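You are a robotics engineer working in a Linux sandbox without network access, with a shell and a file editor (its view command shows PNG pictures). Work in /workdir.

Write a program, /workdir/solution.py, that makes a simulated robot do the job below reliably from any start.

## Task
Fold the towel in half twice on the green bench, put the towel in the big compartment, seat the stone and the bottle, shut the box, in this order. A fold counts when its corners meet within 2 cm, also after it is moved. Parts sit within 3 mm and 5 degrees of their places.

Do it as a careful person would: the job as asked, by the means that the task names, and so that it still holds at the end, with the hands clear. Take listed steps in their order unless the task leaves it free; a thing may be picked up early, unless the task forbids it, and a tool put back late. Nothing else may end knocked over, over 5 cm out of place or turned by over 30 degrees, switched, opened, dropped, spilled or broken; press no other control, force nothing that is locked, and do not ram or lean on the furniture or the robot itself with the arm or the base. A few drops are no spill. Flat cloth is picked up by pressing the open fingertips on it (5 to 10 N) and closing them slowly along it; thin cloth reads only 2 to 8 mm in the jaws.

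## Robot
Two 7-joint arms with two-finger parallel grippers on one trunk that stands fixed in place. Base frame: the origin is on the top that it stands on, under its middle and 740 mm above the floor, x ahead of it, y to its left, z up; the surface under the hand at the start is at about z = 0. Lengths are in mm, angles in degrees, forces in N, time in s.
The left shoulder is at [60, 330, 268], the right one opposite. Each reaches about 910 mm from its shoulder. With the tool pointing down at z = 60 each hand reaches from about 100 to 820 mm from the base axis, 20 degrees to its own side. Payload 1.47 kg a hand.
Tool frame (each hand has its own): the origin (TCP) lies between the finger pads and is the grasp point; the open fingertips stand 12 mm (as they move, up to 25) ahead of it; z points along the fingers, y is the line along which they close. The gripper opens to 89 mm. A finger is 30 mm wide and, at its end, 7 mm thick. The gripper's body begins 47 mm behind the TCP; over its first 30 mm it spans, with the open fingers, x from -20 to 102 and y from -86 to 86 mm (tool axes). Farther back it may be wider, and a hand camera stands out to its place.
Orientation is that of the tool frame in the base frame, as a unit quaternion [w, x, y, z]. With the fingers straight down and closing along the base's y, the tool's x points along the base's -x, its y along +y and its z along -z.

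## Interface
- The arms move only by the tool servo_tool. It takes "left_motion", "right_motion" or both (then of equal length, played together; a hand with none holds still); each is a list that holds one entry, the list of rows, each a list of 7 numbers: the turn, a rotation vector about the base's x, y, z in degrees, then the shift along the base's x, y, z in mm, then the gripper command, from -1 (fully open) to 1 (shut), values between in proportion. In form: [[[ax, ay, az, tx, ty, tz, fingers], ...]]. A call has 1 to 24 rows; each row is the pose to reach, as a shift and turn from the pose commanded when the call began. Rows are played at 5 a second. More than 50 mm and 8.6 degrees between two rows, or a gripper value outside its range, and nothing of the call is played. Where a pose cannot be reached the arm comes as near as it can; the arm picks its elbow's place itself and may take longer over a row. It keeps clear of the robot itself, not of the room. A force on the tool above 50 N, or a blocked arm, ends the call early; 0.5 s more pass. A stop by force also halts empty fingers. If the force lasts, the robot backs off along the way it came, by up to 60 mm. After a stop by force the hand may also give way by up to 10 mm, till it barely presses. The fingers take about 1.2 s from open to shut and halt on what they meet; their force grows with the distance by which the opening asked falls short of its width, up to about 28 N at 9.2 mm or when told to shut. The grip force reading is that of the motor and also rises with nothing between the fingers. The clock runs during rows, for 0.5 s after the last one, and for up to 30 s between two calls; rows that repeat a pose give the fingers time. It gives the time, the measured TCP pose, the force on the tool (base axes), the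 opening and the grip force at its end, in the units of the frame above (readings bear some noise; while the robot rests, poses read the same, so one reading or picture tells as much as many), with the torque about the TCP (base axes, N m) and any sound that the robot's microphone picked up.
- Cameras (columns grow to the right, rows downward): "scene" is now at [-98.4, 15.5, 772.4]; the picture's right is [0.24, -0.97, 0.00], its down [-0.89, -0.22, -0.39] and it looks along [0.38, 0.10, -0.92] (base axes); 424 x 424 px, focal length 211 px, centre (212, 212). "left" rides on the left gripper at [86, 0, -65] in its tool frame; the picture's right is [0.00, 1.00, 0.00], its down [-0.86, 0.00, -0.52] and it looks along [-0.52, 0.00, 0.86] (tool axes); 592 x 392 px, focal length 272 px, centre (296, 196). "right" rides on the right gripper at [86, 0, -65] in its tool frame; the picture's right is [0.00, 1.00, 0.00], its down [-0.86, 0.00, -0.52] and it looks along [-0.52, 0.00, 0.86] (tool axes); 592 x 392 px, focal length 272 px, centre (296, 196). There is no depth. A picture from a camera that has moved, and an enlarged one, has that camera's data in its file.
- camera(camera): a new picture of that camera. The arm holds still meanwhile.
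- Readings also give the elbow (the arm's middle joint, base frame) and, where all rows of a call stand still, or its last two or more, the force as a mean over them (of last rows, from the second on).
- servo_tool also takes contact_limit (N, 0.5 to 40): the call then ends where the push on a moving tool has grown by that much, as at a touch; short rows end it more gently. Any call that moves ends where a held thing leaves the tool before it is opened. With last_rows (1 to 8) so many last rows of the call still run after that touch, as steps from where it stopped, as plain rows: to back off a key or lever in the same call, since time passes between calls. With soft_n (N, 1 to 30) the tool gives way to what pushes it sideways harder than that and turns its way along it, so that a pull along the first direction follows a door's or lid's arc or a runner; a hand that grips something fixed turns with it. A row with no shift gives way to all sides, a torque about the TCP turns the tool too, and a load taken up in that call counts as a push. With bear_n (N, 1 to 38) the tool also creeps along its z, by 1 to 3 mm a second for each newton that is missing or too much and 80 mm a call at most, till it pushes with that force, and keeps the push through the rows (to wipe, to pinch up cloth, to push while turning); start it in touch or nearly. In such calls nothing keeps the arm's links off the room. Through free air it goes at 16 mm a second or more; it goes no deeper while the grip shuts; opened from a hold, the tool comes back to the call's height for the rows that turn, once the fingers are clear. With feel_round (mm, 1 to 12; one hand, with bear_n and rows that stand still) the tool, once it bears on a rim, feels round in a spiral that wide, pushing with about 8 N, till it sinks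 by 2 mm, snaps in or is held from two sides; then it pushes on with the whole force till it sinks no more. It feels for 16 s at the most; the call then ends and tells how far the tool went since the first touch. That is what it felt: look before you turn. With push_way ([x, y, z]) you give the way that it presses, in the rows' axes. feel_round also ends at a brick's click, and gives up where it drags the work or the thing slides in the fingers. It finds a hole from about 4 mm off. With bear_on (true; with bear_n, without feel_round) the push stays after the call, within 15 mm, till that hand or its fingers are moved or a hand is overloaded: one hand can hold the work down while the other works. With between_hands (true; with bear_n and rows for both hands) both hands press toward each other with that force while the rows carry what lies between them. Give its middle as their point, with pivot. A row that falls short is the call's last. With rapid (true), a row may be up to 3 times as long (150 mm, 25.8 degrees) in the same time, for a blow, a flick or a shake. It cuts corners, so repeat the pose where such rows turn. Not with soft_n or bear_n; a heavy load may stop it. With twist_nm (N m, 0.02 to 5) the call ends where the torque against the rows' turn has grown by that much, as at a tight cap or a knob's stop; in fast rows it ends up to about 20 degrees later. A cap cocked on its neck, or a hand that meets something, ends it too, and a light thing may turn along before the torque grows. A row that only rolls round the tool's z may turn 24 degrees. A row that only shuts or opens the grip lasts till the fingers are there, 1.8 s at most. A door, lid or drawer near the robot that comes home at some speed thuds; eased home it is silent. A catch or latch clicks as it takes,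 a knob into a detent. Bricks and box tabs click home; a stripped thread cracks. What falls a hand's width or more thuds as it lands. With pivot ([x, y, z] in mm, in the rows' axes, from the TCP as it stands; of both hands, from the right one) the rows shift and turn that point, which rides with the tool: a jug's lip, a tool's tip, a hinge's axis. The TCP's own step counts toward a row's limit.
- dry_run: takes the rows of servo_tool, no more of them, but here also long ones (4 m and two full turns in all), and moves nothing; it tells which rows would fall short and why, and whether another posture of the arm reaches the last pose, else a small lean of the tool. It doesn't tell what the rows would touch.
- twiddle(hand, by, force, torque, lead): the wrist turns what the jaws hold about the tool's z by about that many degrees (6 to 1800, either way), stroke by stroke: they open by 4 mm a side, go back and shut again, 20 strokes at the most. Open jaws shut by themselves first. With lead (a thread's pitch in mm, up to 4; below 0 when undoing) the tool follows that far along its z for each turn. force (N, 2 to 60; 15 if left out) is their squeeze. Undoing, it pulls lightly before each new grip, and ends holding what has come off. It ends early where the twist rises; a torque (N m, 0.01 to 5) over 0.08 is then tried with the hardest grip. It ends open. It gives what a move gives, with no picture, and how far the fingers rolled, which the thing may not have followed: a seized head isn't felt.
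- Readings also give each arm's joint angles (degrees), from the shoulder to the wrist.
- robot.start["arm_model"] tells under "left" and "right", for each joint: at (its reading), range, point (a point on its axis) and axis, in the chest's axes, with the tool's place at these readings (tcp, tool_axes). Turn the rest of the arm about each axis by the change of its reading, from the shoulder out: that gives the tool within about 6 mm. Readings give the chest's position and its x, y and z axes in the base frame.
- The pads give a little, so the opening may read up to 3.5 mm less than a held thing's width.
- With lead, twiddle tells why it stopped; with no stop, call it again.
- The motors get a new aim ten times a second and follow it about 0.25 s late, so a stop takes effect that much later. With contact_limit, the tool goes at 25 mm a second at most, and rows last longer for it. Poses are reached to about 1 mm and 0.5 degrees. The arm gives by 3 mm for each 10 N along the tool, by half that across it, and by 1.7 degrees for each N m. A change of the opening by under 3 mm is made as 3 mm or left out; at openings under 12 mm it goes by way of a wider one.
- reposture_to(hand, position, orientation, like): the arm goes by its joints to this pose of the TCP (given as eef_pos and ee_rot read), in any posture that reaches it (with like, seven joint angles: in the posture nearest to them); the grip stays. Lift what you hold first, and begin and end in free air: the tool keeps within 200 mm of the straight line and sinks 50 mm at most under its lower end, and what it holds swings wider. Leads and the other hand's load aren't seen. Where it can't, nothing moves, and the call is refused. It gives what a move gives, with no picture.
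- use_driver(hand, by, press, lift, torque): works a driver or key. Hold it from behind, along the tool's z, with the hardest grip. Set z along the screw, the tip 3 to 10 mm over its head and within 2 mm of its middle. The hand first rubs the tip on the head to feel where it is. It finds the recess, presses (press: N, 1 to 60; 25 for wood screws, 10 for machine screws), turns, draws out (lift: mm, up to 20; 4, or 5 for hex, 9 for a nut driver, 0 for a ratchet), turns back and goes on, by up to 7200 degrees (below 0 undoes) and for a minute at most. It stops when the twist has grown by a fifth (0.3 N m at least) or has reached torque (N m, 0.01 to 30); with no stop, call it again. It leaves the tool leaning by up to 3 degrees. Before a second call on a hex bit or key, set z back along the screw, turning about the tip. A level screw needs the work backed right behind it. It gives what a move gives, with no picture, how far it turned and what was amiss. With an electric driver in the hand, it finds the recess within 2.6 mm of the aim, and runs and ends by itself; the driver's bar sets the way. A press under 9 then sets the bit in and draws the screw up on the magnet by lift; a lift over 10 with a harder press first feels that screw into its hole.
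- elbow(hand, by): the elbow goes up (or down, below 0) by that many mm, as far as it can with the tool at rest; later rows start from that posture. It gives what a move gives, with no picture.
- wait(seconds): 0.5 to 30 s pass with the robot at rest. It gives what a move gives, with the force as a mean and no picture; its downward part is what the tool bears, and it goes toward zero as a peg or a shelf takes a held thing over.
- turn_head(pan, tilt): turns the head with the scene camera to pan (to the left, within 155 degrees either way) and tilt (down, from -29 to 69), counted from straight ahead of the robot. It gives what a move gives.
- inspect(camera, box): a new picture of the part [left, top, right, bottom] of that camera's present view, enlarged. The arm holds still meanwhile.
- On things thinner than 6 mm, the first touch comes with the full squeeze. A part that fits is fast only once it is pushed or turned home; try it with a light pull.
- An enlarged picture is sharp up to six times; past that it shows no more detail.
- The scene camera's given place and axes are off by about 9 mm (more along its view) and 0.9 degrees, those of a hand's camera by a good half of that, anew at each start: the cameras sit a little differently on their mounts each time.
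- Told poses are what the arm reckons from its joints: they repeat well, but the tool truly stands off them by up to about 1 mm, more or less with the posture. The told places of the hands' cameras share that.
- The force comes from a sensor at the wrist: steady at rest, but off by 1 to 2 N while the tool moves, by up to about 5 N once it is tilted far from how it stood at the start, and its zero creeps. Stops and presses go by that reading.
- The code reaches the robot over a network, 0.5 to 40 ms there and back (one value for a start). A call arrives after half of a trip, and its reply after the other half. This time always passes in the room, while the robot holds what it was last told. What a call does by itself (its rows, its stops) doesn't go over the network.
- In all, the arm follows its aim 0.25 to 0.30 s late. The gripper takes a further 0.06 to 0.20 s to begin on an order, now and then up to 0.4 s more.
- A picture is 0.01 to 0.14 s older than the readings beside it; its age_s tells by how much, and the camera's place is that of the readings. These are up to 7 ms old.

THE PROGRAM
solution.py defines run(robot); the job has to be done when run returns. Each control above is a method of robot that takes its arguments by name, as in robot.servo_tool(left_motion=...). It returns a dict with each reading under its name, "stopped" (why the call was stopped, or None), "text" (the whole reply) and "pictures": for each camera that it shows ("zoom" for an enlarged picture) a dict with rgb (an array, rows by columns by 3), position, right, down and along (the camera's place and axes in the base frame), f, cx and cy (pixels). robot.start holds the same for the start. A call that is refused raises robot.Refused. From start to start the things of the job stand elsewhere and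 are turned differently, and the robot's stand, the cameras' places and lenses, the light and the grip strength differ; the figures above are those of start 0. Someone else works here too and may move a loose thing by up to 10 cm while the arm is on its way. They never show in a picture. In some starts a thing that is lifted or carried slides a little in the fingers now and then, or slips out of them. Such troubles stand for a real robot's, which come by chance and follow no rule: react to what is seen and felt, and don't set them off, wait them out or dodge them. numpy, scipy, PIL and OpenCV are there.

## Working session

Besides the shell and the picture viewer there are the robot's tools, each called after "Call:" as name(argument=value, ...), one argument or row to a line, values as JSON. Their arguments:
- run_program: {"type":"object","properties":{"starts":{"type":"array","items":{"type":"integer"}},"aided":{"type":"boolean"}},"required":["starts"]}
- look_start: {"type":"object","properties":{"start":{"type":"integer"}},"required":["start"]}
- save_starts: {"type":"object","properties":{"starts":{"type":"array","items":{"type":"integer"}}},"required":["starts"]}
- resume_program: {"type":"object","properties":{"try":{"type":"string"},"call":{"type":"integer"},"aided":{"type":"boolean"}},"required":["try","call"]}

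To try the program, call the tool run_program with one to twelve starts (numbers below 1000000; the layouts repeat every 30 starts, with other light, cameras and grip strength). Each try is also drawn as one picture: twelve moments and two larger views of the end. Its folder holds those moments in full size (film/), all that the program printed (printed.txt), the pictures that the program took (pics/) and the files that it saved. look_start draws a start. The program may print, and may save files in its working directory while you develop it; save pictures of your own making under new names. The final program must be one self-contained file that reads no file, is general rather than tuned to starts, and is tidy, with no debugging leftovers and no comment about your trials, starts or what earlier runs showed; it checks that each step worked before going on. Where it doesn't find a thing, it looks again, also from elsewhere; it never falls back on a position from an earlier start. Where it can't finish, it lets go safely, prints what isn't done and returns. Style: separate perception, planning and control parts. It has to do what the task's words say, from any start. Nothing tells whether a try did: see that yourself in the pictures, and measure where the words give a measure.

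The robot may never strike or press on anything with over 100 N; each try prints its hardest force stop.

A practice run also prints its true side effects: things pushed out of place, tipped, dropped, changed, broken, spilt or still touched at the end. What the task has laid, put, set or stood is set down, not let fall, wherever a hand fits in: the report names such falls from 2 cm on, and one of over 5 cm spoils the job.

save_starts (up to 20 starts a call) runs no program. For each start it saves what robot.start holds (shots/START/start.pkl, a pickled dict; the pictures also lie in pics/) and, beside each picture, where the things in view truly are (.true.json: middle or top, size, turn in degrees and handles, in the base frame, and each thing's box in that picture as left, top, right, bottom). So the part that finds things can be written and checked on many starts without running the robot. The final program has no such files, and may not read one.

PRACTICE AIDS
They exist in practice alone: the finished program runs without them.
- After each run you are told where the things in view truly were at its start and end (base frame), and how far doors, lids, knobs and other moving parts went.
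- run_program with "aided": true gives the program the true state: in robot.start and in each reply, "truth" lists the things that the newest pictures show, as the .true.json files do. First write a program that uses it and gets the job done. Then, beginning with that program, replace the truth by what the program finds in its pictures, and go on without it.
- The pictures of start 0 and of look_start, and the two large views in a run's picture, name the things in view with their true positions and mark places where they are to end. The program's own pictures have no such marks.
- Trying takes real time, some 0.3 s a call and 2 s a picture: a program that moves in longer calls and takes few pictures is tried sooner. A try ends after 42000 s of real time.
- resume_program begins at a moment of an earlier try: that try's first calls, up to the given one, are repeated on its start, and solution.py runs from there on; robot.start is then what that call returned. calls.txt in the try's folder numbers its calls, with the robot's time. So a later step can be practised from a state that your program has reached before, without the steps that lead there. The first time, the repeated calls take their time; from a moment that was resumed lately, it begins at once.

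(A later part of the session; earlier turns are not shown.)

```bash
cd /workdir && cat src/g_strokes.py
```

```text
# ======================================================================================
# Planning: handling the towel
#
# Every step with the towel is a stroke: the jaws bite an edge, lift the towel till it hangs,
# take it to a station and lay it down there. A frame is (x, y, facing); that of a bite faces
# from the edge into the cloth. A jaw's state is its frame, then its height and its tilt.
# ======================================================================================

BITE_DEPTH, CORNER_ROOM, LEAST_SPAN = 15.0, 50.0, 88.0
FULL_SPAN = TOWEL_SIDE - 2 * CORNER_ROOM
HALF_SIDE = TOWEL_SIDE / 2
SPANS = (LEAST_SPAN, 145.0, FULL_SPAN)
BERTH = {"stone": 50.0, "bottle": 80.0, "lid": 12.0}
TILTS = (0.0, 20.0, -20.0, 40.0, -40.0)


def placed(frames, along, across=0.0, turned=0.0):
    """The frames that lie ahead of and to the left of the given ones."""
    ahead = direction(frames[..., 2])
    return np.concatenate([frames[..., :2] + along * ahead + across * left_of(ahead), frames[..., 2:3] + turned], -1)


@dataclass(frozen=True)
class Jaw:
    """A hand at the towel's edge, with its camera to the left (side 1) or right (-1) and its wrist leaning that way."""
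    hand: str
    side: int
    lean: float = 0.0

    def pose(self, state, opening=3.0):
        axes = tool_axes(state[..., 2] - 90 * self.side, -self.lean, self.side * state[..., 4])
        tips = at_height(state[..., :2], state[..., 3] + 15 * np.sin(np.radians(abs(self.lean))))
        return Pose(tips - tip_length(opening) * axes[..., 2], axes)


@dataclass(frozen=True)
class Stroke:
    """`kind` is "spread", "halve", "quarter" or "stow"; the jaws hold at `offsets` to the left of the cloth's middle."""
    kind: str
    offsets: tuple
    width: float
    length: float = 240.0

    @property
    def span(self):
        return self.offsets[0] - self.offsets[-1]

    @property
    def way(self):
        """(along, height) of the jaws at the station."""
        if self.kind == "spread":
            drop = 360.0 - 0.3 * min(self.span, FULL_SPAN)
            return (self.length, drop), (self.length - 215.0, 115.0), (0.0, 6.0)
        if self.kind == "stow":
            return (70.0, 280.0), (85.0, 190.0), (30.0, 140.0), (-28.0, 75.0), (-55.0, 16.0)
        return (-25.0, 285.0), (215.0, 115.0), (110.0, 85.0), (20.0, 7.0)

    @property
    def sheet(self):
        """The part of the bench that the cloth sweeps, in the station's frame."""
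        first, last = (-25.0, self.length - 10) if self.kind == "spread" else (-25.0, 185.0)
        return Rect(np.array([(first + last) / 2, 0.0]), 0.0, (last - first, self.width))

    @property
    def stances(self):
        """The ways to put the hands on the bites, which are listed from left to right."""
        if not self.span:
            return [(Jaw(hand, side),) for hand in HANDS for side in (1, -1)]
        lean = float(np.interp(self.span, (LEAST_SPAN, 180), (24, 0)))
        ways = [(1, lean / 2, -1, lean / 2), (1, 0.0, -1, max(lean, 16.0)), (1, max(lean, 16.0), -1, 0.0)]
        ways += [(side, 0.0, side, 0.0) for side in (1, -1) if self.span > 180]
        return [(Jaw(hands[0], *way[:2]), Jaw(hands[1], *way[2:])) for hands in (HANDS, HANDS[::-1]) for way in ways]

    def next_holds(self, frames):
        """The holds that the towel offers once this stroke has laid it at these stations."""
        holds = []
        for end in (1, -1):
            inside = end * (self.width / 2 - BITE_DEPTH)
            if self.kind == "halve":
                alongs = (CORNER_ROOM + LEAST_SPAN - 2, CORNER_ROOM - 2)[::end]
                stroke = Stroke("quarter", tuple(end * (along - HALF_SIDE / 2) for along in alongs), HALF_SIDE)
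                holds.append(Hold(stroke, [placed(frames, along, inside, -90 * end) for along in alongs]))
            elif self.kind == "quarter" and end * sum(self.offsets) < 0:
                continue
            elif self.kind == "quarter":
                holds.append(Hold(STOW, [placed(frames, 17.0, end * (17.0 - HALF_SIDE / 2), 45 * end)]))
            elif self.kind == "spread" and not self.span:
                holds.append(Hold(spreading(LEAST_SPAN, end), [placed(frames, 200 + along * end, end * 50, -90 * end) for along in (44, -44)]))
            elif self.kind == "spread" and end * sum(self.offsets) >= 0:
                holds.append(Hold(HALVE, [placed(frames, 130 + along * end, inside, -90 * end) for along in (95, -95)]))
        if self.kind == "spread" and self.span >= FULL_SPAN:
            holds.append(Hold(HALVE, [placed(frames, self.length - 50, -offset, 180) for offset in HALVE.offsets]))
        return holds


@dataclass
class Hold:
    """The frames of the bites for a stroke, and a cost for how little it promises."""
    stroke: Stroke
    bites: list
    cost: float = 0.0


def spreading(span, end, length=325.0):
    """The stroke that lays the towel out from jaws `span` apart, with a corner by the left (end 1) or the right one."""
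    width = min(TOWEL_SIDE, span + 150.0)
    outer = min(width / 2 - CORNER_ROOM, span) if span < FULL_SPAN else span / 2
    return Stroke("spread", tuple(sorted({end * outer, end * (outer - span)}, reverse=True)), width, length)


HALVE = Stroke("halve", (FULL_SPAN / 2, -FULL_SPAN / 2), TOWEL_SIDE)
STOW = Stroke("stow", (0.0,), HALF_SIDE)


def unfolding_holds(towel):
    """The holds that bring a rumpled towel nearer to hanging flat from both ends of one edge."""
    def bite(index):
        return placed(np.r_[towel.at(index), towel.inward(index)], BITE_DEPTH)

    def pair(first, second):
        left, right = bite(min(first, second)), bite(max(first, second))
        facing = heading(left_of(right[:2] - left[:2]))
        return [np.r_[frame[:2], facing + np.clip(wrap(frame[2] - facing), -35, 35)] for frame in (left, right)]

    holds, room = [], int(CORNER_ROOM)
    for corner, way in itertools.product(towel.corners[:5], (1, -1)):
        first, doubt, run = corner.index + way * room, 50 * (1 - corner.merit), towel.smooth_run(corner.index, way)
        holds.append(Hold(spreading(0.0, 1), [bite(first)], 40 + doubt + 0.1 * max(100 - run, 0)))
        for span in SPANS:
            steps = [step for step in range(int(span), int(span) + 50, 2) if norm((bite(first + way * step) - bite(first))[:2]) >= span]
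            if steps:
                beyond = max(room + steps[0] + 10 - run, 0)
                holds.append(Hold(spreading(span, way), pair(first, first + way * steps[0]), 40 + doubt - 0.12 * span + 0.2 * beyond))
    for start, end in itertools.permutations(towel.corners[:5], 2):
        chord, arc = end.point - start.point, (end.index - start.index) % len(towel.outline)
        skews = np.abs(wrap(np.array([start.inward - 45, end.inward - 135]) - heading(chord)))
        if 200 < norm(chord) < TOWEL_SIDE + 10 and arc < 400 and skews.max() < 35:
            doubt = 50 * (2 - start.merit - end.merit) + 0.1 * (TOWEL_SIDE - norm(chord)) + 0.2 * skews.sum()
            holds.append(Hold(HALVE, pair(start.index + room, start.index + arc - room), doubt))
    return holds


def folded_holds(towel, stroke, station):
    """The next holds on a towel that a stroke has folded at a station; none if its outline is not that of the fold."""
    facing = station[2] + wrap(towel.prism.yaw - station[2], 90.0)
    local = Rect(towel.prism.centre, facing, (0, 0)).inward(towel.outline)
    low, high = np.percentile(local, (8, 92), axis=0)
    excess = high - low - (HALF_SIDE, stroke.width)
    note("folded?", excess, towel.area / np.prod(high - low))
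    if (excess > 22).any() or (excess < -28).any() or not 0.9 < towel.area / np.prod(high - low) < 1.06:
        return []
    holds = stroke.next_holds(placed(np.r_[towel.prism.centre, facing], low[0], (low[1] + high[1]) / 2))
    for hold in holds:
        for bite in hold.bites:
            ahead, aside = Rect(bite[:2], bite[2], (0, 0)).inward(towel.outline).T
            bite[:] = placed(bite, ahead[np.abs(aside) < 12].min() + (21.0 if hold.stroke is STOW else BITE_DEPTH + 2))
    return holds


def arm_margin(hand, joints, room, opening):
    """How far a working arm is from its limits and from the room."""
    tool = arm_chain(hand, joints)[2]
    prisms = [prism for prism in (*room.prisms.values(), *FEET[:2], *FEET[4:]) if (tool.point[..., 2] < prism.height + 100).any()]
    points = gripper_points(opening)
    return np.min([3 * (joint_slack(joints) - 3), reach_slack(joints), room_gap(hand, joints, room.walls) - 13,
                   3 * things_gap(tool, points, prisms), things_gap(tool, points, FEET[2:4]) - 21,
                   2 * np.nan_to_num(80 - np.abs(joints[..., 4]))], axis=0)


def pair_margin(joints):
    return 5 * (arms_gap({**{hand: resting_posture(hand) for hand in HANDS}, **joints}) - 4)


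def poise(stance, frames, height, tilts, room, opening=3.0):
    """Tilts each jaw at its frames so as to give its arm most room. Returns the states, the margins and the windings.

    A winding counts the full turns by which a wrist differs from its jaw's facing; it cannot change on the way.
    """
    frames = np.array(frames)
    states = np.concatenate([frames, np.broadcast_to([height, 0.0], frames.shape[:2] + (2,))], -1)
    joints, margins = np.full(frames.shape[:2] + (7,), np.nan), np.full(frames.shape[:2], -99.0)
    for (index, jaw), tilt in itertools.product(enumerate(stance), tilts):
        tight = np.flatnonzero(margins[index] < 25)
        trial = upright_posture(jaw.hand, jaw.pose(np.c_[states[index, tight, :4], np.full(len(tight), tilt)], opening))
        tight, trial = tight[np.isfinite(trial[:, 0])], trial[np.isfinite(trial[:, 0])]
        margin = arm_margin(jaw.hand, trial, room, opening)
        better = margin > margins[index, tight] + 4
        states[index, tight[better], 4] = tilt
        joints[index, tight[better]], margins[index, tight[better]] = trial[better], margin[better]
    margin = np.minimum(margins.min(0), pair_margin({jaw.hand: postures for jaw, postures in zip(stance, joints)}))
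    return states, margin, windings(stance, states, joints)


def windings(stance, states, joints):
    turns = [(posture[..., 0] - posture[..., 6] - state[..., 2] + 90 * jaw.side) / 360
             for jaw, state, posture in zip(stance, states, joints)]
    return np.nan_to_num(np.round(turns)).astype(int)


def tightness(margin):
    """The cost of working with so little room."""
    return np.where(margin > 0, 100 / (np.clip(margin, 0, 40) + 4), np.inf)


def widened(state, span):
    """The same state with the jaws that far apart."""
    middle = state[:, :2].mean(0)
    return np.c_[middle + span / 2 * unit(state[:, :2] - middle), state[:, 2:]]


def glide(states, step):
    """Closely spaced states of the jaws through the given ones; two jaws turn about their middle."""
    rows = []
    for start, goal in zip(states, states[1:]):
        turned = (goal - start)[:, 2].mean()
        middles = start[:, :2].mean(0), goal[:, :2].mean(0)
        spokes = start[:, :2] - middles[0], (goal[:, :2] - middles[1]) @ turn(2, turned)[:2, :2]
        length = norm((goal - start)[:, [0, 1, 3]].mean(0)) + abs(np.radians(turned)) * norm(spokes).max() + norm(spokes[1] - spokes[0]).max()
        for part in np.linspace(0, 1, int(max(length / step, norm((goal - start)[:, [2, 4]]).max() / 7)) + 2)[1:]:
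            state = start + (goal - start) * part
            state[:, :2] = state[:, :2].mean(0) + (spokes[0] + (spokes[1] - spokes[0]) * part) @ turn(2, -turned * part)[:2, :2]
            rows.append(state)
    return np.array(rows)


def way_margin(stance, joints, states, room):
    """The least margin of the arms as they follow the jaws through these states."""
    rows = glide(states, 45.0)
    postures = {jaw.hand: follow(jaw.hand, joints[jaw.hand], jaw.pose(rows[:, index])) for index, jaw in enumerate(stance)}
    return min([pair_margin(postures).min()] + [arm_margin(hand, postures[hand], room, 3.0).min() for hand in postures])


@dataclass
class Course:
    """A planned stroke: the jaws' states from the bite till they hang at the station, and from there till they let go."""
    stroke: Stroke
    stance: tuple
    station: np.ndarray
    carry: list
    lay: list
    cost: float

    def sweeps(self, towel, points):
        """How far points lie from the part of the bench that the towel and the jaws pass over."""
        middle = self.carry[-2][:, :2].mean(0)
        spots = [towel.outline, middle + 0.3 * self.stroke.width * direction(np.arange(0, 360, 45))]
        spots += [jaw.pose(state).outward(gripper_points(56.0))[:36, :2] for jaw, state in zip(self.stance, self.carry[0])]
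        if self.stroke.kind == "stow":
            del spots[1]
        else:
            spots += [np.array([placed(self.station, *corner)[:2] for corner in self.stroke.sheet.corners()])]
        hull = cv2.convexHull(np.concatenate(spots).astype(np.float32))[:, 0]
        normals = -left_of(unit(np.roll(hull, -1, 0) - hull))
        return (points @ normals.T - (hull * normals).sum(1)).max(-1)


class StrokePlanner:
    """Finds for a hold the hands and the station from which all later strokes can be made too."""

    DEAD_END, IN_THE_WAY = 70.0, {"stone": 5.0, "bottle": 5.0, "lid": 8.0}

    def __init__(self, room, box):
        self.box, self.room = box, room.without("towel", *self.IN_THE_WAY)
        self.loose = {}
        self.grid = Grid(room.bench.centre, np.ptp(room.bench.corners(), axis=0) / 2, 8.0)
        self.clearance = self.room.clearance(self.grid.points)
        self.stations, self.bitings, self.costs = {}, {}, {}

    def mind(self, room):
        """Takes into account where the loose things lie; they can be moved out of the way, at a cost."""
        self.loose = {name: prism for name, prism in room.prisms.items() if name in self.IN_THE_WAY}
        self.costs = {}

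    def _sheets(self, stroke, frames):
        return np.stack([placed(frames, *point)[..., :2] for point in stroke.sheet.lattice(50)], -2)

    def _free_frames(self, stroke):
        """Stations at which the cloth has room, and how much."""
        if stroke.kind == "stow":
            centre = self.box.pose.outward(at_height(COMPARTMENT.centre, 0.0))
            return np.array([(*centre[:2], self.box.yaw + turned) for turned in range(45, 360, 90)]), np.full(4, 99.0)
        frames = np.array(list(itertools.product(range(0, 680, 22), range(-506, 507, 22), range(0, 360, 15))), float)
        middles = placed(frames, stroke.sheet.centre[0])[:, :2]
        frames = frames[np.max([norm(middles - SHOULDER[hand][:2]) for hand in HANDS], axis=0) < 760]
        margins = self.grid.read(self.clearance, self._sheets(stroke, frames), -99.0).min(1)
        free = np.flatnonzero(margins > 0)
        free = free[np.linspace(0, len(free) - 1, min(len(free), 2500)).astype(int)]
        return frames[free], margins[free]

    def _workable(self, stroke, stance):
        """The stations at which a stance can make a stroke, their own costs and the hands' difference in winding."""
        if (stroke, stance) not in self.stations:
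            if stroke not in self.stations:
                self.stations[stroke] = self._free_frames(stroke)
            frames, margins = self.stations[stroke]
            first = None
            for key in stroke.way[::-1]:
                _, margin, winding = self._poise_at(stroke, stance, frames, key)
                first = winding if first is None else first
                keep = (margin > 0) & (winding == first).all(0)
                frames, margins, first = frames[keep], np.minimum(margins, margin)[keep], first[:, keep]
            self.stations[stroke, stance] = frames, tightness(margins), first[0] - first[-1]
        return self.stations[stroke, stance]

    def _poise_at(self, stroke, stance, frames, key):
        along, height = key
        room = self.room.with_open_box() if stroke.kind == "stow" else self.room
        tilts, opening = (TILTS, 3.0) if height > 50 else (TILTS[:3 if stroke.kind == "spread" else 1], 30.0)
        return poise(stance, [placed(frames, along, offset) for offset in stroke.offsets], height, tilts, room, opening)

    def _taking(self, hold, stance):
        """The jaws' states at the bite and once lifted, what it costs to take the hold so, and the windings."""
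        height = hold.stroke.way[0][1] * (0.6 if hold.stroke.kind in ("spread", "halve") else 0.9)
        bitten, margin, winding = poise(stance, hold.bites, 0.0, TILTS[:1], self.room, 56.0)
        lifted, good = bitten.copy(), margin > 0
        ahead = np.mean([direction(frames[good, 2]) for frames in hold.bites], axis=0) * 0.2 * height
        lifted[:, good], high, high_winding = poise(stance, [frames[good] + at_height(ahead, 0.0) for frames in hold.bites], height, TILTS, self.room)
        margin[good] = np.where((high_winding == winding[:, good]).all(0), np.minimum(margin[good], high), 0.0)
        return [bitten, lifted], tightness(margin) + sum(jaw.lean ** 2 for jaw in stance) / 80, winding

    def _total_costs(self, stroke, stance):
        """For each workable station, the cost of this stroke and of the best run of strokes after it."""
        if (stroke, stance) not in self.costs:
            frames, costs, _ = self._workable(stroke, stance)
            if (stroke, stance) not in self.bitings:
                self.bitings[stroke, stance] = [(hold.stroke, later, *self._taking(hold, later)[1:])
                                                for hold in stroke.next_holds(frames) for later in hold.stroke.stances]
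            onward = np.full(len(frames), 0.0 if stroke.kind == "stow" else np.inf)
            for next_stroke, later, cost, winding in self.bitings[stroke, stance]:
                if np.isfinite(cost).any():
                    totals, twists = self._total_costs(next_stroke, later), self._workable(next_stroke, later)[2]
                    best = np.array([totals[twists == twist].min(initial=np.inf) for twist in (0, 1, 2, -2, -1)])
                    onward = np.minimum(onward, cost + best[(winding[0] - winding[-1]).clip(-2, 2)])
            onward = np.minimum(onward, onward.min(initial=300.0) + self.DEAD_END)
            sheets = self._sheets(stroke, frames)
            self.costs[stroke, stance] = costs + onward + sum(
                self.IN_THE_WAY[name] * (prism.distance(sheets).min(-1, initial=999) < BERTH[name]) for name, prism in self.loose.items())
        return self.costs[stroke, stance]

    def onward(self, stroke, stance, carry, joints, tries=12):
        """The best course for jaws that start from these postures and first pass the states `carry`, or None."""
        frames, _, twists = self._workable(stroke, stance)
        winding = windings(stance, carry[0], [joints[jaw.hand] for jaw in stance])
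        costs = self._total_costs(stroke, stance) + norm(frames[:, :2] - carry[0][0, :2]) / 150
        costs = np.where(twists == winding[0] - winding[-1], costs, np.inf)
        room = self.room.with_open_box()
        for _ in range(tries):
            if not np.isfinite(costs).any():
                break
            best = costs.argmin()
            keys = [self._poise_at(stroke, stance, frames[best:best + 1], key) for key in stroke.way]
            unwind = 360.0 * (keys[0][2][0, 0] - winding[0])
            lay = [states[:, 0] + [0, 0, unwind, 0, 0] for states, _, _ in keys]
            middle = glide([carry[-1], lay[0]], 10.0)
            middle = middle[len(middle) // 2]
            middle[:, 3] = lay[0][:, 3]
            for pull in (0.0, 0.3, 0.6):
                via = middle + np.r_[pull * ((420.0, 0.0) - middle[:, :2].mean(0)), 0, 0, 0]
                if way_margin(stance, joints, [*carry, via, *lay], room) > 0:
                    return Course(stroke, stance, frames[best] + [0, 0, unwind], [*carry, via, lay[0]], lay[1:], costs[best])
            costs[(norm(frames[:, :2] - frames[best, :2]) < 40) & (np.abs(wrap(frames[:, 2] - frames[best, 2])) < 20)] = np.inf
        return None

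    def courses(self, holds):
        """Courses for these holds, the most promising first."""
        options = []
        for hold in holds:
            for stance in hold.stroke.stances:
                carry, cost, winding = self._taking(replace(hold, bites=[frame[None] for frame in hold.bites]), stance)
                if np.isfinite(cost[0]):
                    same = self._workable(hold.stroke, stance)[2] == winding[0] - winding[-1]
                    total = hold.cost + cost[0] + self._total_costs(hold.stroke, stance)[same].min(initial=np.inf)
                    options.append((total, hold.stroke, stance, [states[:, 0] for states in carry]))
        for total, stroke, stance, carry in sorted(options, key=lambda option: option[0]):
            joints = {jaw.hand: upright_posture(jaw.hand, jaw.pose(state)) for jaw, state in zip(stance, carry[0])}
            course = self.onward(stroke, stance, carry, joints)
            if course:
                yield replace(course, cost=total)


def plan_approach(course, room):
    """Postures just over the bites, as (hand, joints) in the order in which the hands can go there, or None."""
    over = course.carry[0] + [0, 0, 0, 85.0, 0]
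    span = norm(over[0, :2] - over[-1, :2])
    for apart, order in itertools.product((0, 50, 100, 160), itertools.permutations(range(len(over)))):
        postures, approach = {hand: resting_posture(hand) for hand in HANDS}, []
        for index in order:
            hand, state = course.stance[index].hand, widened(over, span + apart * len(approach))[index]
            joints = upright_posture(hand, course.stance[index].pose(state))
            refused = any(arm == hand and np.abs(joints - posture).max() < 2 for arm, posture in room.refused)
            if refused or arm_margin(hand, joints, room, 56.0) <= 0 or arms_gap({**postures, hand: joints}) < 33 or not find_route(
                    hand, postures[hand], joints, lambda trial: posture_gap(hand, trial, room, postures[other(hand)], 56.0), room):
                break
            postures[hand] = joints
            approach.append((hand, joints))
        else:
            return approach
    return None


def plan_parking(thing, course, towel, room):
    """A carry that takes a thing out of a course's way, and as far as can be out of the reach that the hands share."""
    def cost_of(points):
        shared = np.max([norm(points - SHOULDER[hand][:2]) for hand in HANDS], axis=0).min(1)
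        return 0.3 * (850 - shared).clip(0) + 3 * (BERTH[thing.name] + 25 - course.sweeps(towel, points).min(1)).clip(0)

    carries = (plan_carry(thing, goals, costs, room) for goals, costs in free_poses(thing, room, cost_of))
    return next((carry for carry in carries if carry), None)
```

```bash
cd /workdir && cat src/j_folder.py src/h_control.py
```

```text
class Folder:
    """Handles the towel."""

    # How each kind of stroke bites: the opening, and the tilt that puts the outer finger lower than the inner one.
    BITES = {"spread": (48.0, 1.5), "halve": (46.0, 1.5), "quarter": (48.0, 3.5), "stow": (60.0, 5.0)}

    def __init__(self, place, packer):
        self.place, self.arms, self.eyes, self.packer = place, place.arms, place.eyes, packer
        self.planner = StrokePlanner(place.room, place.things["box"])
        self.stance = self.state = None
        self.failed_bites = []

    @property
    def hands(self):
        return [jaw.hand for jaw in self.stance]

    @property
    def joints(self):
        return {hand: self.arms.joints(hand) for hand in self.hands}

    def _poses(self, state, opening=3.0):
        return {jaw.hand: jaw.pose(own, opening) for jaw, own in zip(self.stance, state)}

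    def _check_grip(self):
        if min(map(self.arms.width, self.hands)) < 0.8:
            raise Trouble("the towel is not in the fingers")

    def _glide(self, states, step, settle=0, **options):
        rows = [self._poses(state) for state in glide([self.state, *states], step)]
        rows += rows[-1:] * settle
        touched = self.arms.play({hand: [row[hand] for row in rows] for hand in self.hands}, **options)
        self.state = states[-1].copy()
        return touched

    def _choose(self, holds):
        """The best course for one of the holds, with the loose things taken out of its way."""
        place = self.place
        holds = [replace(hold, cost=hold.cost + 25 * sum(norm(bite[:2] - spot) < 30 for bite in hold.bites for spot in self.failed_bites))
                 for hold in holds]
        self.planner.mind(place.room)
        for course in self.planner.courses(holds):
            approach = plan_approach(course, place.room.without(*SEATS))
            if approach:
                for name in SEATS:
                    self._clear(name, course)
                return course, approach
        raise Trouble("the hands do not get at the towel")

    def _clear(self, name, course):
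        place = self.place
        for _ in range(6):
            if name not in place.things or course.sweeps(place.towel, place.things[name].prism.lattice(15)).min() > BERTH[name]:
                return
            try:
                place.measure(name)
                self.packer.put_aside(name, lambda thing: plan_parking(thing, course, place.towel, place.room))
            except Trouble:
                continue

    def _bite(self, course, approach):
        arms, place = self.arms, self.place
        opening, tilt = self.BITES[course.stroke.kind]
        place.rest(other(approach[0][0]))
        place.rise(approach[0][0])
        arms.grip({hand: opening for hand, _ in approach})
        self.failed_bites += list(course.carry[0][:, :2])
        for hand, joints in approach:
            place.go(hand, joints)
        self.stance, self.state = course.stance, course.carry[0] + [0, 0, 0, 6.0, tilt]
        arms.move(self._poses(self.state + [0, 0, 0, 50.0, 0], opening), step=20.0, settle=1)
        arms.move(self._poses(self.state, opening), step=6.0, contact_limit=6.0)
        if max(arms.pose(hand).point[2] - pose.point[2] for hand, pose in self._poses(self.state, opening).items()) > 14:
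            raise Trouble("the fingers met something under the towel")
        if not place.towel.is_seen_by(self.eyes.look(self.hands[0])):
            raise Trouble("the towel is not where it was")
        closing = opening * np.array([1, 1, 1, 1, 2 / 3, 1 / 3, 0, 0])
        arms.play({hand: [arms.aim[hand]] * len(closing) for hand in self.hands}, dict.fromkeys(self.hands, closing), bear_n=8.0)
        arms.move(self._poses(self.state), settle=1)
        note("bitten", [(arms.width(hand), arms.reply[hand + "_gripper_force"]) for hand in self.hands])
        self._check_grip()
        if max(map(arms.width, self.hands)) > 20:
            raise Trouble("the fingers hold more than cloth")
        self.failed_bites = []

    def _stretch(self, most):
        """Draws the jaws apart till the edge is taut. Returns their span, or None if it stays slack."""
        start, room = self.state, self.planner.room
        spans = np.arange(most, norm(start[0, :2] - start[1, :2]), -12.0)
        span = next((span for span in spans if way_margin(self.stance, self.joints, [start, widened(start, span)], room) > 0), None)
        if span is None or not self._glide([widened(start, span)], 1.8, contact_limit=3.0):
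            return None
        tips = [self.arms.pose(hand).outward([0, 0, tip_length(3.0)])[:2] for hand in self.hands]
        note("taut", [self.arms.force(hand) for hand in self.hands])
        self.state = widened(start, norm(tips[0] - tips[1]) - 2.0)
        self.arms.move(self._poses(self.state))
        return norm(tips[0] - tips[1])

    def _course_for_span(self, course):
        """Stretches the held edge. Returns the course that suits how long it turns out to be."""
        stroke = course.stroke
        span = self._stretch(FULL_SPAN + 14)
        note("span", span)
        if stroke.kind == "halve" and span and span > FULL_SPAN - 16:
            return course
        held, end = norm(self.state[0, :2] - self.state[1, :2]), 1 if sum(stroke.offsets) >= 0 else -1
        for width, length in itertools.product([width for width in SPANS[::-1] if width < held + 25], (325.0, 240.0)):
            start = widened(self.state, min(width, held))
            onward = self.planner.onward(spreading(width, end, length), self.stance, [self.state, start], self.joints)
            if onward:
                self._glide([widened(state, min(width, held)) for state in onward.carry[1:]], 32.0, settle=2)
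                return onward
        return course

    def _aim_at_edge(self, course):
        """The jaws' last state and the station, moved so that the held edge comes onto the one that lies on the bench."""
        stroke, station = course.stroke, course.station
        towels = [Towel([self.eyes.look(hand)], self.place.bench) for hand in self.hands]
        corners = [towel.corner_near(placed(station, 0.0, side * stroke.width / 2)[:2], station[2] - 45 * side, 75.0)
                   for towel, side in zip(towels, (1, -1))]
        note("resting", corners)
        if None in corners:
            raise Trouble("the lower corners of the towel do not lie flat")
        facing = station[2] + wrap(heading(left_of(corners[1].point - corners[0].point)) - station[2])
        frames = [placed(np.r_[corner.point, facing], 0.0, -side * stroke.width / 2) for corner, side in zip(corners, (1, -1))]
        station = np.mean(frames, axis=0) if stroke.kind == "halve" else frames[sum(stroke.offsets) > 0]
        landing = course.lay[-1].copy()
        landing[:, :3] = [placed(station, stroke.way[-1][0], offset) for offset in stroke.offsets]
        return landing, station

    def let_go(self, opening=56.0):
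        arms = self.arms
        if self.stance:
            hands, self.stance = self.hands, None
            arms.grip(dict.fromkeys(hands, opening))
            middle = np.mean([arms.aim[hand].point for hand in hands], axis=0)
            arms.move({hand: arms.aim[hand].shifted(max(100 - middle[2], 1.0) * UP) for hand in hands}, step=20.0)
            arms.move({hand: arms.aim[hand].shifted(25 * UP + 20 * unit(arms.aim[hand].point - middle)) for hand in hands})

    def make(self, holds):
        """Makes the stroke of the best of these holds. Returns it with the frame at which the towel was laid."""
        course, approach = self._choose(holds)
        note("COURSE", course.stroke, course.stance, course.cost, course.carry[0][:, :3].round().tolist(), course.station)
        try:
            self._bite(course, approach)
            self._glide(course.carry[1:], 32.0, settle=2)
            self._check_grip()
            if course.stroke.span and course.stroke.kind != "quarter":
                course = self._course_for_span(course)
            span, station = norm(self.state[0, :2] - self.state[-1, :2]), course.station
            lay = [widened(state, min(span, course.stroke.span + 10)) for state in course.lay]
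            if course.stroke.kind in ("halve", "quarter"):
                self._glide(lay[:-1], 24.0, settle=1)
                landing, station = self._aim_at_edge(course)
                landing = widened(landing, span)
                lay = [np.c_[placed(landing, 20.0), landing[:, 3:] + [33.0, 0]], landing]
            self._glide(lay, 20.0)
            self._check_grip()
        finally:
            self.let_go(26.0 if course.stroke.kind == "stow" else 56.0)
        return course.stroke, station


# ======================================================================================
# Control
# ======================================================================================

class Arms:
    """Moves the arms and keeps the last readings and the commanded poses."""

    ROWS_PER_CALL = 21

    def __init__(self, robot):
        self.robot = robot
        self.reply = robot.start
        self.aim = {hand: self.pose(hand) for hand in HANDS}
        self.opening = {hand: min(self.width(hand) + 0.1, FULL_OPENING) for hand in HANDS}
        self.refused = []

    def pose(self, hand):
        w, x, y, z = self.reply[f"{hand}_ee_rot"]
        return Pose(np.array(self.reply[f"{hand}_eef_pos"], float), Rotation.from_quat([x, y, z, w]).as_matrix())

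    def joints(self, hand):
        return np.array(self.reply[f"{hand}_joint angles"], float) * JOINT_SIGNS[hand]

    def width(self, hand):
        return float(self.reply[f"{hand}_grip_width"])

    def force(self, hand):
        return np.array(self.reply[f"{hand}_wrist_force"], float)

    def _rows(self, hand, poses, openings):
        aim = self.aim[hand]
        return [[[float(value) for value in (*turn_vector(pose.axes @ aim.axes.T), *(pose.point - aim.point),
                                             np.clip(1 - 2 * opening / FULL_OPENING, -1, 1))]
                 for pose, opening in zip(poses, openings)]]

    def play(self, paths, openings=None, **options):
        """Plays a list of poses for each given hand. Returns whether a touch that was asked for ended it."""
        count = max(len(path) for path in paths.values())
        paths = {hand: list(path) + [path[-1]] * (count - len(path)) for hand, path in paths.items()}
        grips = {hand: np.broadcast_to((openings or self.opening)[hand], count) for hand in paths}
        for first in range(0, count, self.ROWS_PER_CALL):
            part = slice(first, first + self.ROWS_PER_CALL)
            motions = {f"{hand}_motion": self._rows(hand, paths[hand][part], grips[hand][part]) for hand in paths}
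            try:
                self.reply = self.robot.servo_tool(**motions, **options)
            except self.robot.Refused as refusal:
                raise Trouble(f"a move was refused: {refusal}")
            stopped = self.reply["stopped"] or ""
            fell_short = "out of reach" in self.reply["text"]
            for hand in paths:
                self.opening[hand] = float(grips[hand][part][-1])
                goal, pose = paths[hand][part][-1], self.pose(hand)
                lost = stopped or fell_short or "bear_n" in options or "soft_n" in options
                self.aim[hand] = pose if lost else goal
            if "as much as was asked" in stopped or "feel_round" in options:
                return True
            if stopped or fell_short:
                raise Trouble(stopped or "out of reach")
        return False

    def move(self, goals, step=45.0, settle=0, **options):
        """Takes the given hands on straight ways to their goals, all arriving together."""
        count = max(len(straight(self.aim[hand], goal, step)) for hand, goal in goals.items())
        return self.play({hand: straight(self.aim[hand], goal, count=count) + [goal] * settle
                          for hand, goal in goals.items()}, **options)

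    def shift(self, hand, shift, **options):
        return self.move({hand: self.aim[hand].shifted(shift)}, **options)

    def settle(self, hand, goal):
        """Moves to `goal` and takes up what the arm falls short of it."""
        self.move({hand: goal}, settle=1)
        pose = self.pose(hand)
        self.move({hand: Pose(2 * goal.point - pose.point, goal.axes @ pose.axes.T @ goal.axes)}, settle=1)

    def grip(self, openings, rows=1):
        ramps = {hand: np.linspace(self.opening[hand], opening, rows + 1)[1:] for hand, opening in openings.items()}
        self.play({hand: [self.aim[hand]] * rows for hand in openings}, ramps)

    def open(self, hand):
        if self.opening[hand] < FULL_OPENING - 0.5:
            self.grip({hand: FULL_OPENING})

    def reposture(self, hand, joints):
        pose = arm_chain(hand, joints)[2]
        x, y, z, w = Rotation.from_matrix(pose.axes).as_quat()
        try:
            self.reply = self.robot.reposture_to(hand=hand, position=pose.point.tolist(), orientation=[w, x, y, z],
                                                 like=(joints * JOINT_SIGNS[hand]).tolist())
        except self.robot.Refused as refusal:
            self.refused.append((hand, joints))
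            raise Trouble(f"a posture was refused: {refusal}")
        arrived = norm(self.pose(hand).point - pose.point) < 4.0
        self.aim[hand] = pose if arrived else self.pose(hand)
        if self.reply["stopped"] or not arrived:
            raise Trouble(self.reply["stopped"] or "the arm did not reach its posture")

    def wait(self, seconds):
        self.reply = self.robot.wait(seconds=seconds)


class Eyes:
    """Takes the pictures and learns how the cameras sit on their mounts."""

    def __init__(self, arms):
        self.arms = arms
        self.mounts = {name: [] for name in (*HANDS, "scene")}
        self.last = {}

    def _view(self, name, picture):
        mount = np.median(self.mounts[name], axis=0) if self.mounts[name] else np.zeros(6)
        return View(picture, mount, self.last[name].bench_tint if name in self.last else None)

    def look(self, name):
        view = self._view(name, self.arms.robot.camera(camera=name)["pictures"][name])
        if name in HANDS and self.arms.width(name) > FULL_OPENING - 1 and len(self.mounts[name]) < 7:
            mount = hand_camera_mount(view, self.arms.pose(name), self.arms.width(name))
            if mount is not None:
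                self.mounts[name].append(mount)
                view = view.mounted(np.median(self.mounts[name], axis=0))
        self.last[name] = view
        return view

    def enlarge(self, centre, radius):
        """The scene camera's picture of the bench round `centre`."""
        whole = self.last["scene"]
        pixels = whole.project(drum(radius, 0, 40) + at_height(centre, 0.0))
        size = np.array(whole.rgb.shape[1::-1])
        side = min(np.ptp(pixels, axis=0).max(), size.min())
        first = ((pixels.min(0) + pixels.max(0) - side) / 2).clip(0, size - side)
        box = [int(value) for value in (*first, *(first + side))]
        return self._view("scene", self.arms.robot.inspect(camera="scene", box=box)["pictures"]["zoom"])


class Workplace:
    """Keeps what is known about the bench and takes the hands safely about it."""

    def __init__(self, robot):
        self.arms = Arms(robot)
        self.eyes = Eyes(self.arms)
        self.bench = self.wall = self.towel = None
        self.things = {}

    @property
    def room(self):
        prisms = {name: thing.prism for name, thing in self.things.items()}
        if self.towel is not None:
            prisms["towel"] = self.towel.prism
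        point, normal = self.wall
        return Room(self.bench, [(point + normal * (20.0 if self.eyes.mounts["scene"] else 50.0), normal)], prisms,
                    self.arms.refused)

    def go(self, hand, joints, load=None):
        arms = self.arms
        room = self.room.without(load.name) if load else self.room
        points = arms.pose(hand).inward(load.skin) if load else None

        def gap_of(postures):
            return posture_gap(hand, postures, room, arms.joints(other(hand)), arms.width(hand), points)

        if np.abs(joints - arms.joints(hand)).max() > 1.0:
            route = find_route(hand, arms.joints(hand), joints, gap_of, room)
            if route is None:
                arms.refused.append((hand, joints))
                raise Trouble(f"no clear way for the {hand} arm")
            for posture in route:
                arms.reposture(hand, posture)

    def travel(self, hand, pose, load=None):
        joints = upright_posture(hand, pose)
        if joint_slack(joints) < 0:
            raise Trouble(f"the {hand} arm cannot take that pose")
        self.go(hand, joints, load)

    def rise(self, *hands):
        low = {hand: self.arms.aim[hand].at(125.0) for hand in hands if self.arms.aim[hand].point[2] < 115.0}
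        if low:
            self.arms.move(low)

    def rest(self, *hands):
        """Takes the hands out of the way, first the one that is nearer to its own side."""
        self.rise(*hands)
        for hand in sorted(hands, key=lambda hand: norm(self.arms.aim[hand].point - SHOULDER[hand])):
            self.go(hand, resting_posture(hand))

    def look_at(self, target, distance=340.0, avoid=None):
        """A hand camera's picture of a point, taken from well away from the point `avoid`."""
        for hand in sorted(HANDS * 2, key=lambda hand: abs(norm(target - SHOULDER[hand]) - 480)):
            joints = looking_posture(hand, target, distance, self.room, self.arms.joints(hand), avoid)
            if joints is not None:
                self.rest(other(hand))
                self.rise(hand)
                try:
                    self.go(hand, joints)
                except Trouble:
                    continue
                self.arms.open(hand)
                return self.eyes.look(hand)
        self.rest(*HANDS)
        return self.eyes.enlarge(target, 200.0)

    def _note(self, views, names):
        """Notes where the views show the named things."""
        found = [find_thing(view, name, self.bench) for view in views for name in names]
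        for thing, _ in sorted(found, key=lambda match: -match[1]):
            if thing and thing.name not in self.things and all(
                    known.prism.distance(thing.centre) > 0 for known in self.things.values()):
                self.things[thing.name] = turn_insert_ahead(views, thing) if thing.name == "box" else thing

    def search(self, names, looks):
        """Looks for things anew: with the head, then with the hands wherever the bare bench has not been seen."""
        for name in names:
            self.things.pop(name, None)
        self.rest(*HANDS)
        views = overview = [self.eyes.enlarge(self.bench.outward((along, 0.0)), 330.0) for along in (-290.0, 0.0, 290.0)]
        unseen = replace(self.bench, size=np.subtract(self.bench.size, 60)).lattice(20)
        for looks_left in range(looks, -1, -1):
            self._note(views, [name for name in names if name not in self.things])
            for view in views:
                points = at_height(unseen, 0.0)
                unseen = unseen[(view.sample(view.material("bench"), view.project(points)) < 0.5) | (view.pixel_size(points) > 2.4)]
            hidden = unseen[self.room.without("towel").clearance(unseen) > 12]
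            if set(names) <= set(self.things) or not len(hidden) or not looks_left:
                break
            near = norm(hidden[:, None] - hidden) < 130
            spot = hidden[near[near.sum(1).argmax()]].mean(0)
            views = [self.look_at(at_height(spot, 0.0))]
            unseen = unseen[norm(unseen - spot) > 110]
        return overview

    def measure(self, name):
        """Looks at a thing from near by; searches the bench, the box and the lid if it is not where it was."""
        if name not in self.things or not self._look_round(self.things[name]):
            last = self.things.get(name)
            self.search([name], 10)
            guesses = [self.things[name]] if name in self.things else []
            guesses += [Thing(name, standing(prism.centre, last.yaw if last else 0.0))
                        for prism in self.room.without(name, "stone", "bottle").prisms.values()]
            if not any(self._look_round(guess) for guess in guesses):
                raise Trouble(f"the {name} was not found")
        return self.things[name]

    def _look_round(self, guess):
        """Looks for a thing near a guess, from two sides if need be. Returns whether it is found."""
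        name, target = guess.name, at_height(guess.centre, 20.0)
        distance = 340.0 if name in ("box", "lid") else 270.0
        views = []
        for _ in range(2):
            views.append(self.look_at(target, distance, views[0].pose.point if views else None))
            if self.recognise(views[-1], guess):
                return True
        thing = name != "box" and locate_roughly(views, name, guess.centre, guess.yaw)
        if thing:
            self.things[name] = thing
        return bool(thing)

    def recognise(self, view, guess):
        """Notes where a view shows a thing lying on the bare bench near a guess. Returns whether it does."""
        name = guess.name
        thing, support = fit_thing([view], name, (*guess.centre, guess.yaw), standing if guess.upright else lying)
        if support < 0.6 or not looks_right(view, thing):
            thing, _ = find_thing(view, name, disc(guess.centre, 250.0))
        others = self.room.without(name, "towel", "stone", "bottle").prisms.values() if name != "box" else ()
        if thing is None or any(prism.distance(thing.prism.lattice(20)).min() < -6 for prism in others):
            return False
        self.things[name] = turn_insert_ahead([view], thing) if name == "box" else thing
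        return True

    def find_towel(self, near=None):
        """Looks at the towel with the hands till all of its outline has been seen against the bench."""
        if near is None:
            self.rest(*HANDS)
            near = Towel([self.eyes.look("scene")], self.bench).prism.centre
        views = []
        for _ in range(3):
            views.append(self.look_at(at_height(near, 0.0), 440.0, views[-1].pose.point if views else None))
            self.towel = Towel(views, self.bench)
            if (~self.towel.free).sum() < 25:
                break
            near = (self.towel.prism.centre + self.towel.outline[~self.towel.free].mean(0)) / 2
        self._note(views, [name for name in SEATS if name not in self.things])
        return self.towel

    def _learn_mount(self, hand):
        """Shows a hand's camera its open fingers before one background after another."""
        self.arms.open(hand)
        for wrist in (0.0, 100.0, -100.0, 50.0, -50.0):
            if len(self.eyes.mounts[hand]) < 3:
                self.go(hand, np.r_[resting_posture(hand)[:6], wrist])
                self.eyes.look(hand)
        self.rest(hand)

    def survey(self):
        self.arms.reply = self.arms.robot.turn_head(pan=0.0, tilt=62.0)
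        self.bench, self.wall = find_bench(self.eyes.look("scene"))
        self.rest(*HANDS)
        for hand in HANDS:
            self._learn_mount(hand)
        self.arms.reply = self.arms.robot.turn_head(pan=float(self.bench.centre[1] / 15), tilt=62.0)
        self.bench, self.wall = find_bench(self.eyes.look("scene"))
        overview = self.search(["box", "lid", "stone", "bottle"], 5)
        self.eyes.mounts["scene"] = [scene_camera_mount(overview, [self.measure("lid"), self.measure("box")])]
        self.eyes.last["scene"] = self.eyes.last["scene"].mounted(self.eyes.mounts["scene"][0])
        self.bench, self.wall = find_bench(self.eyes.last["scene"])
```

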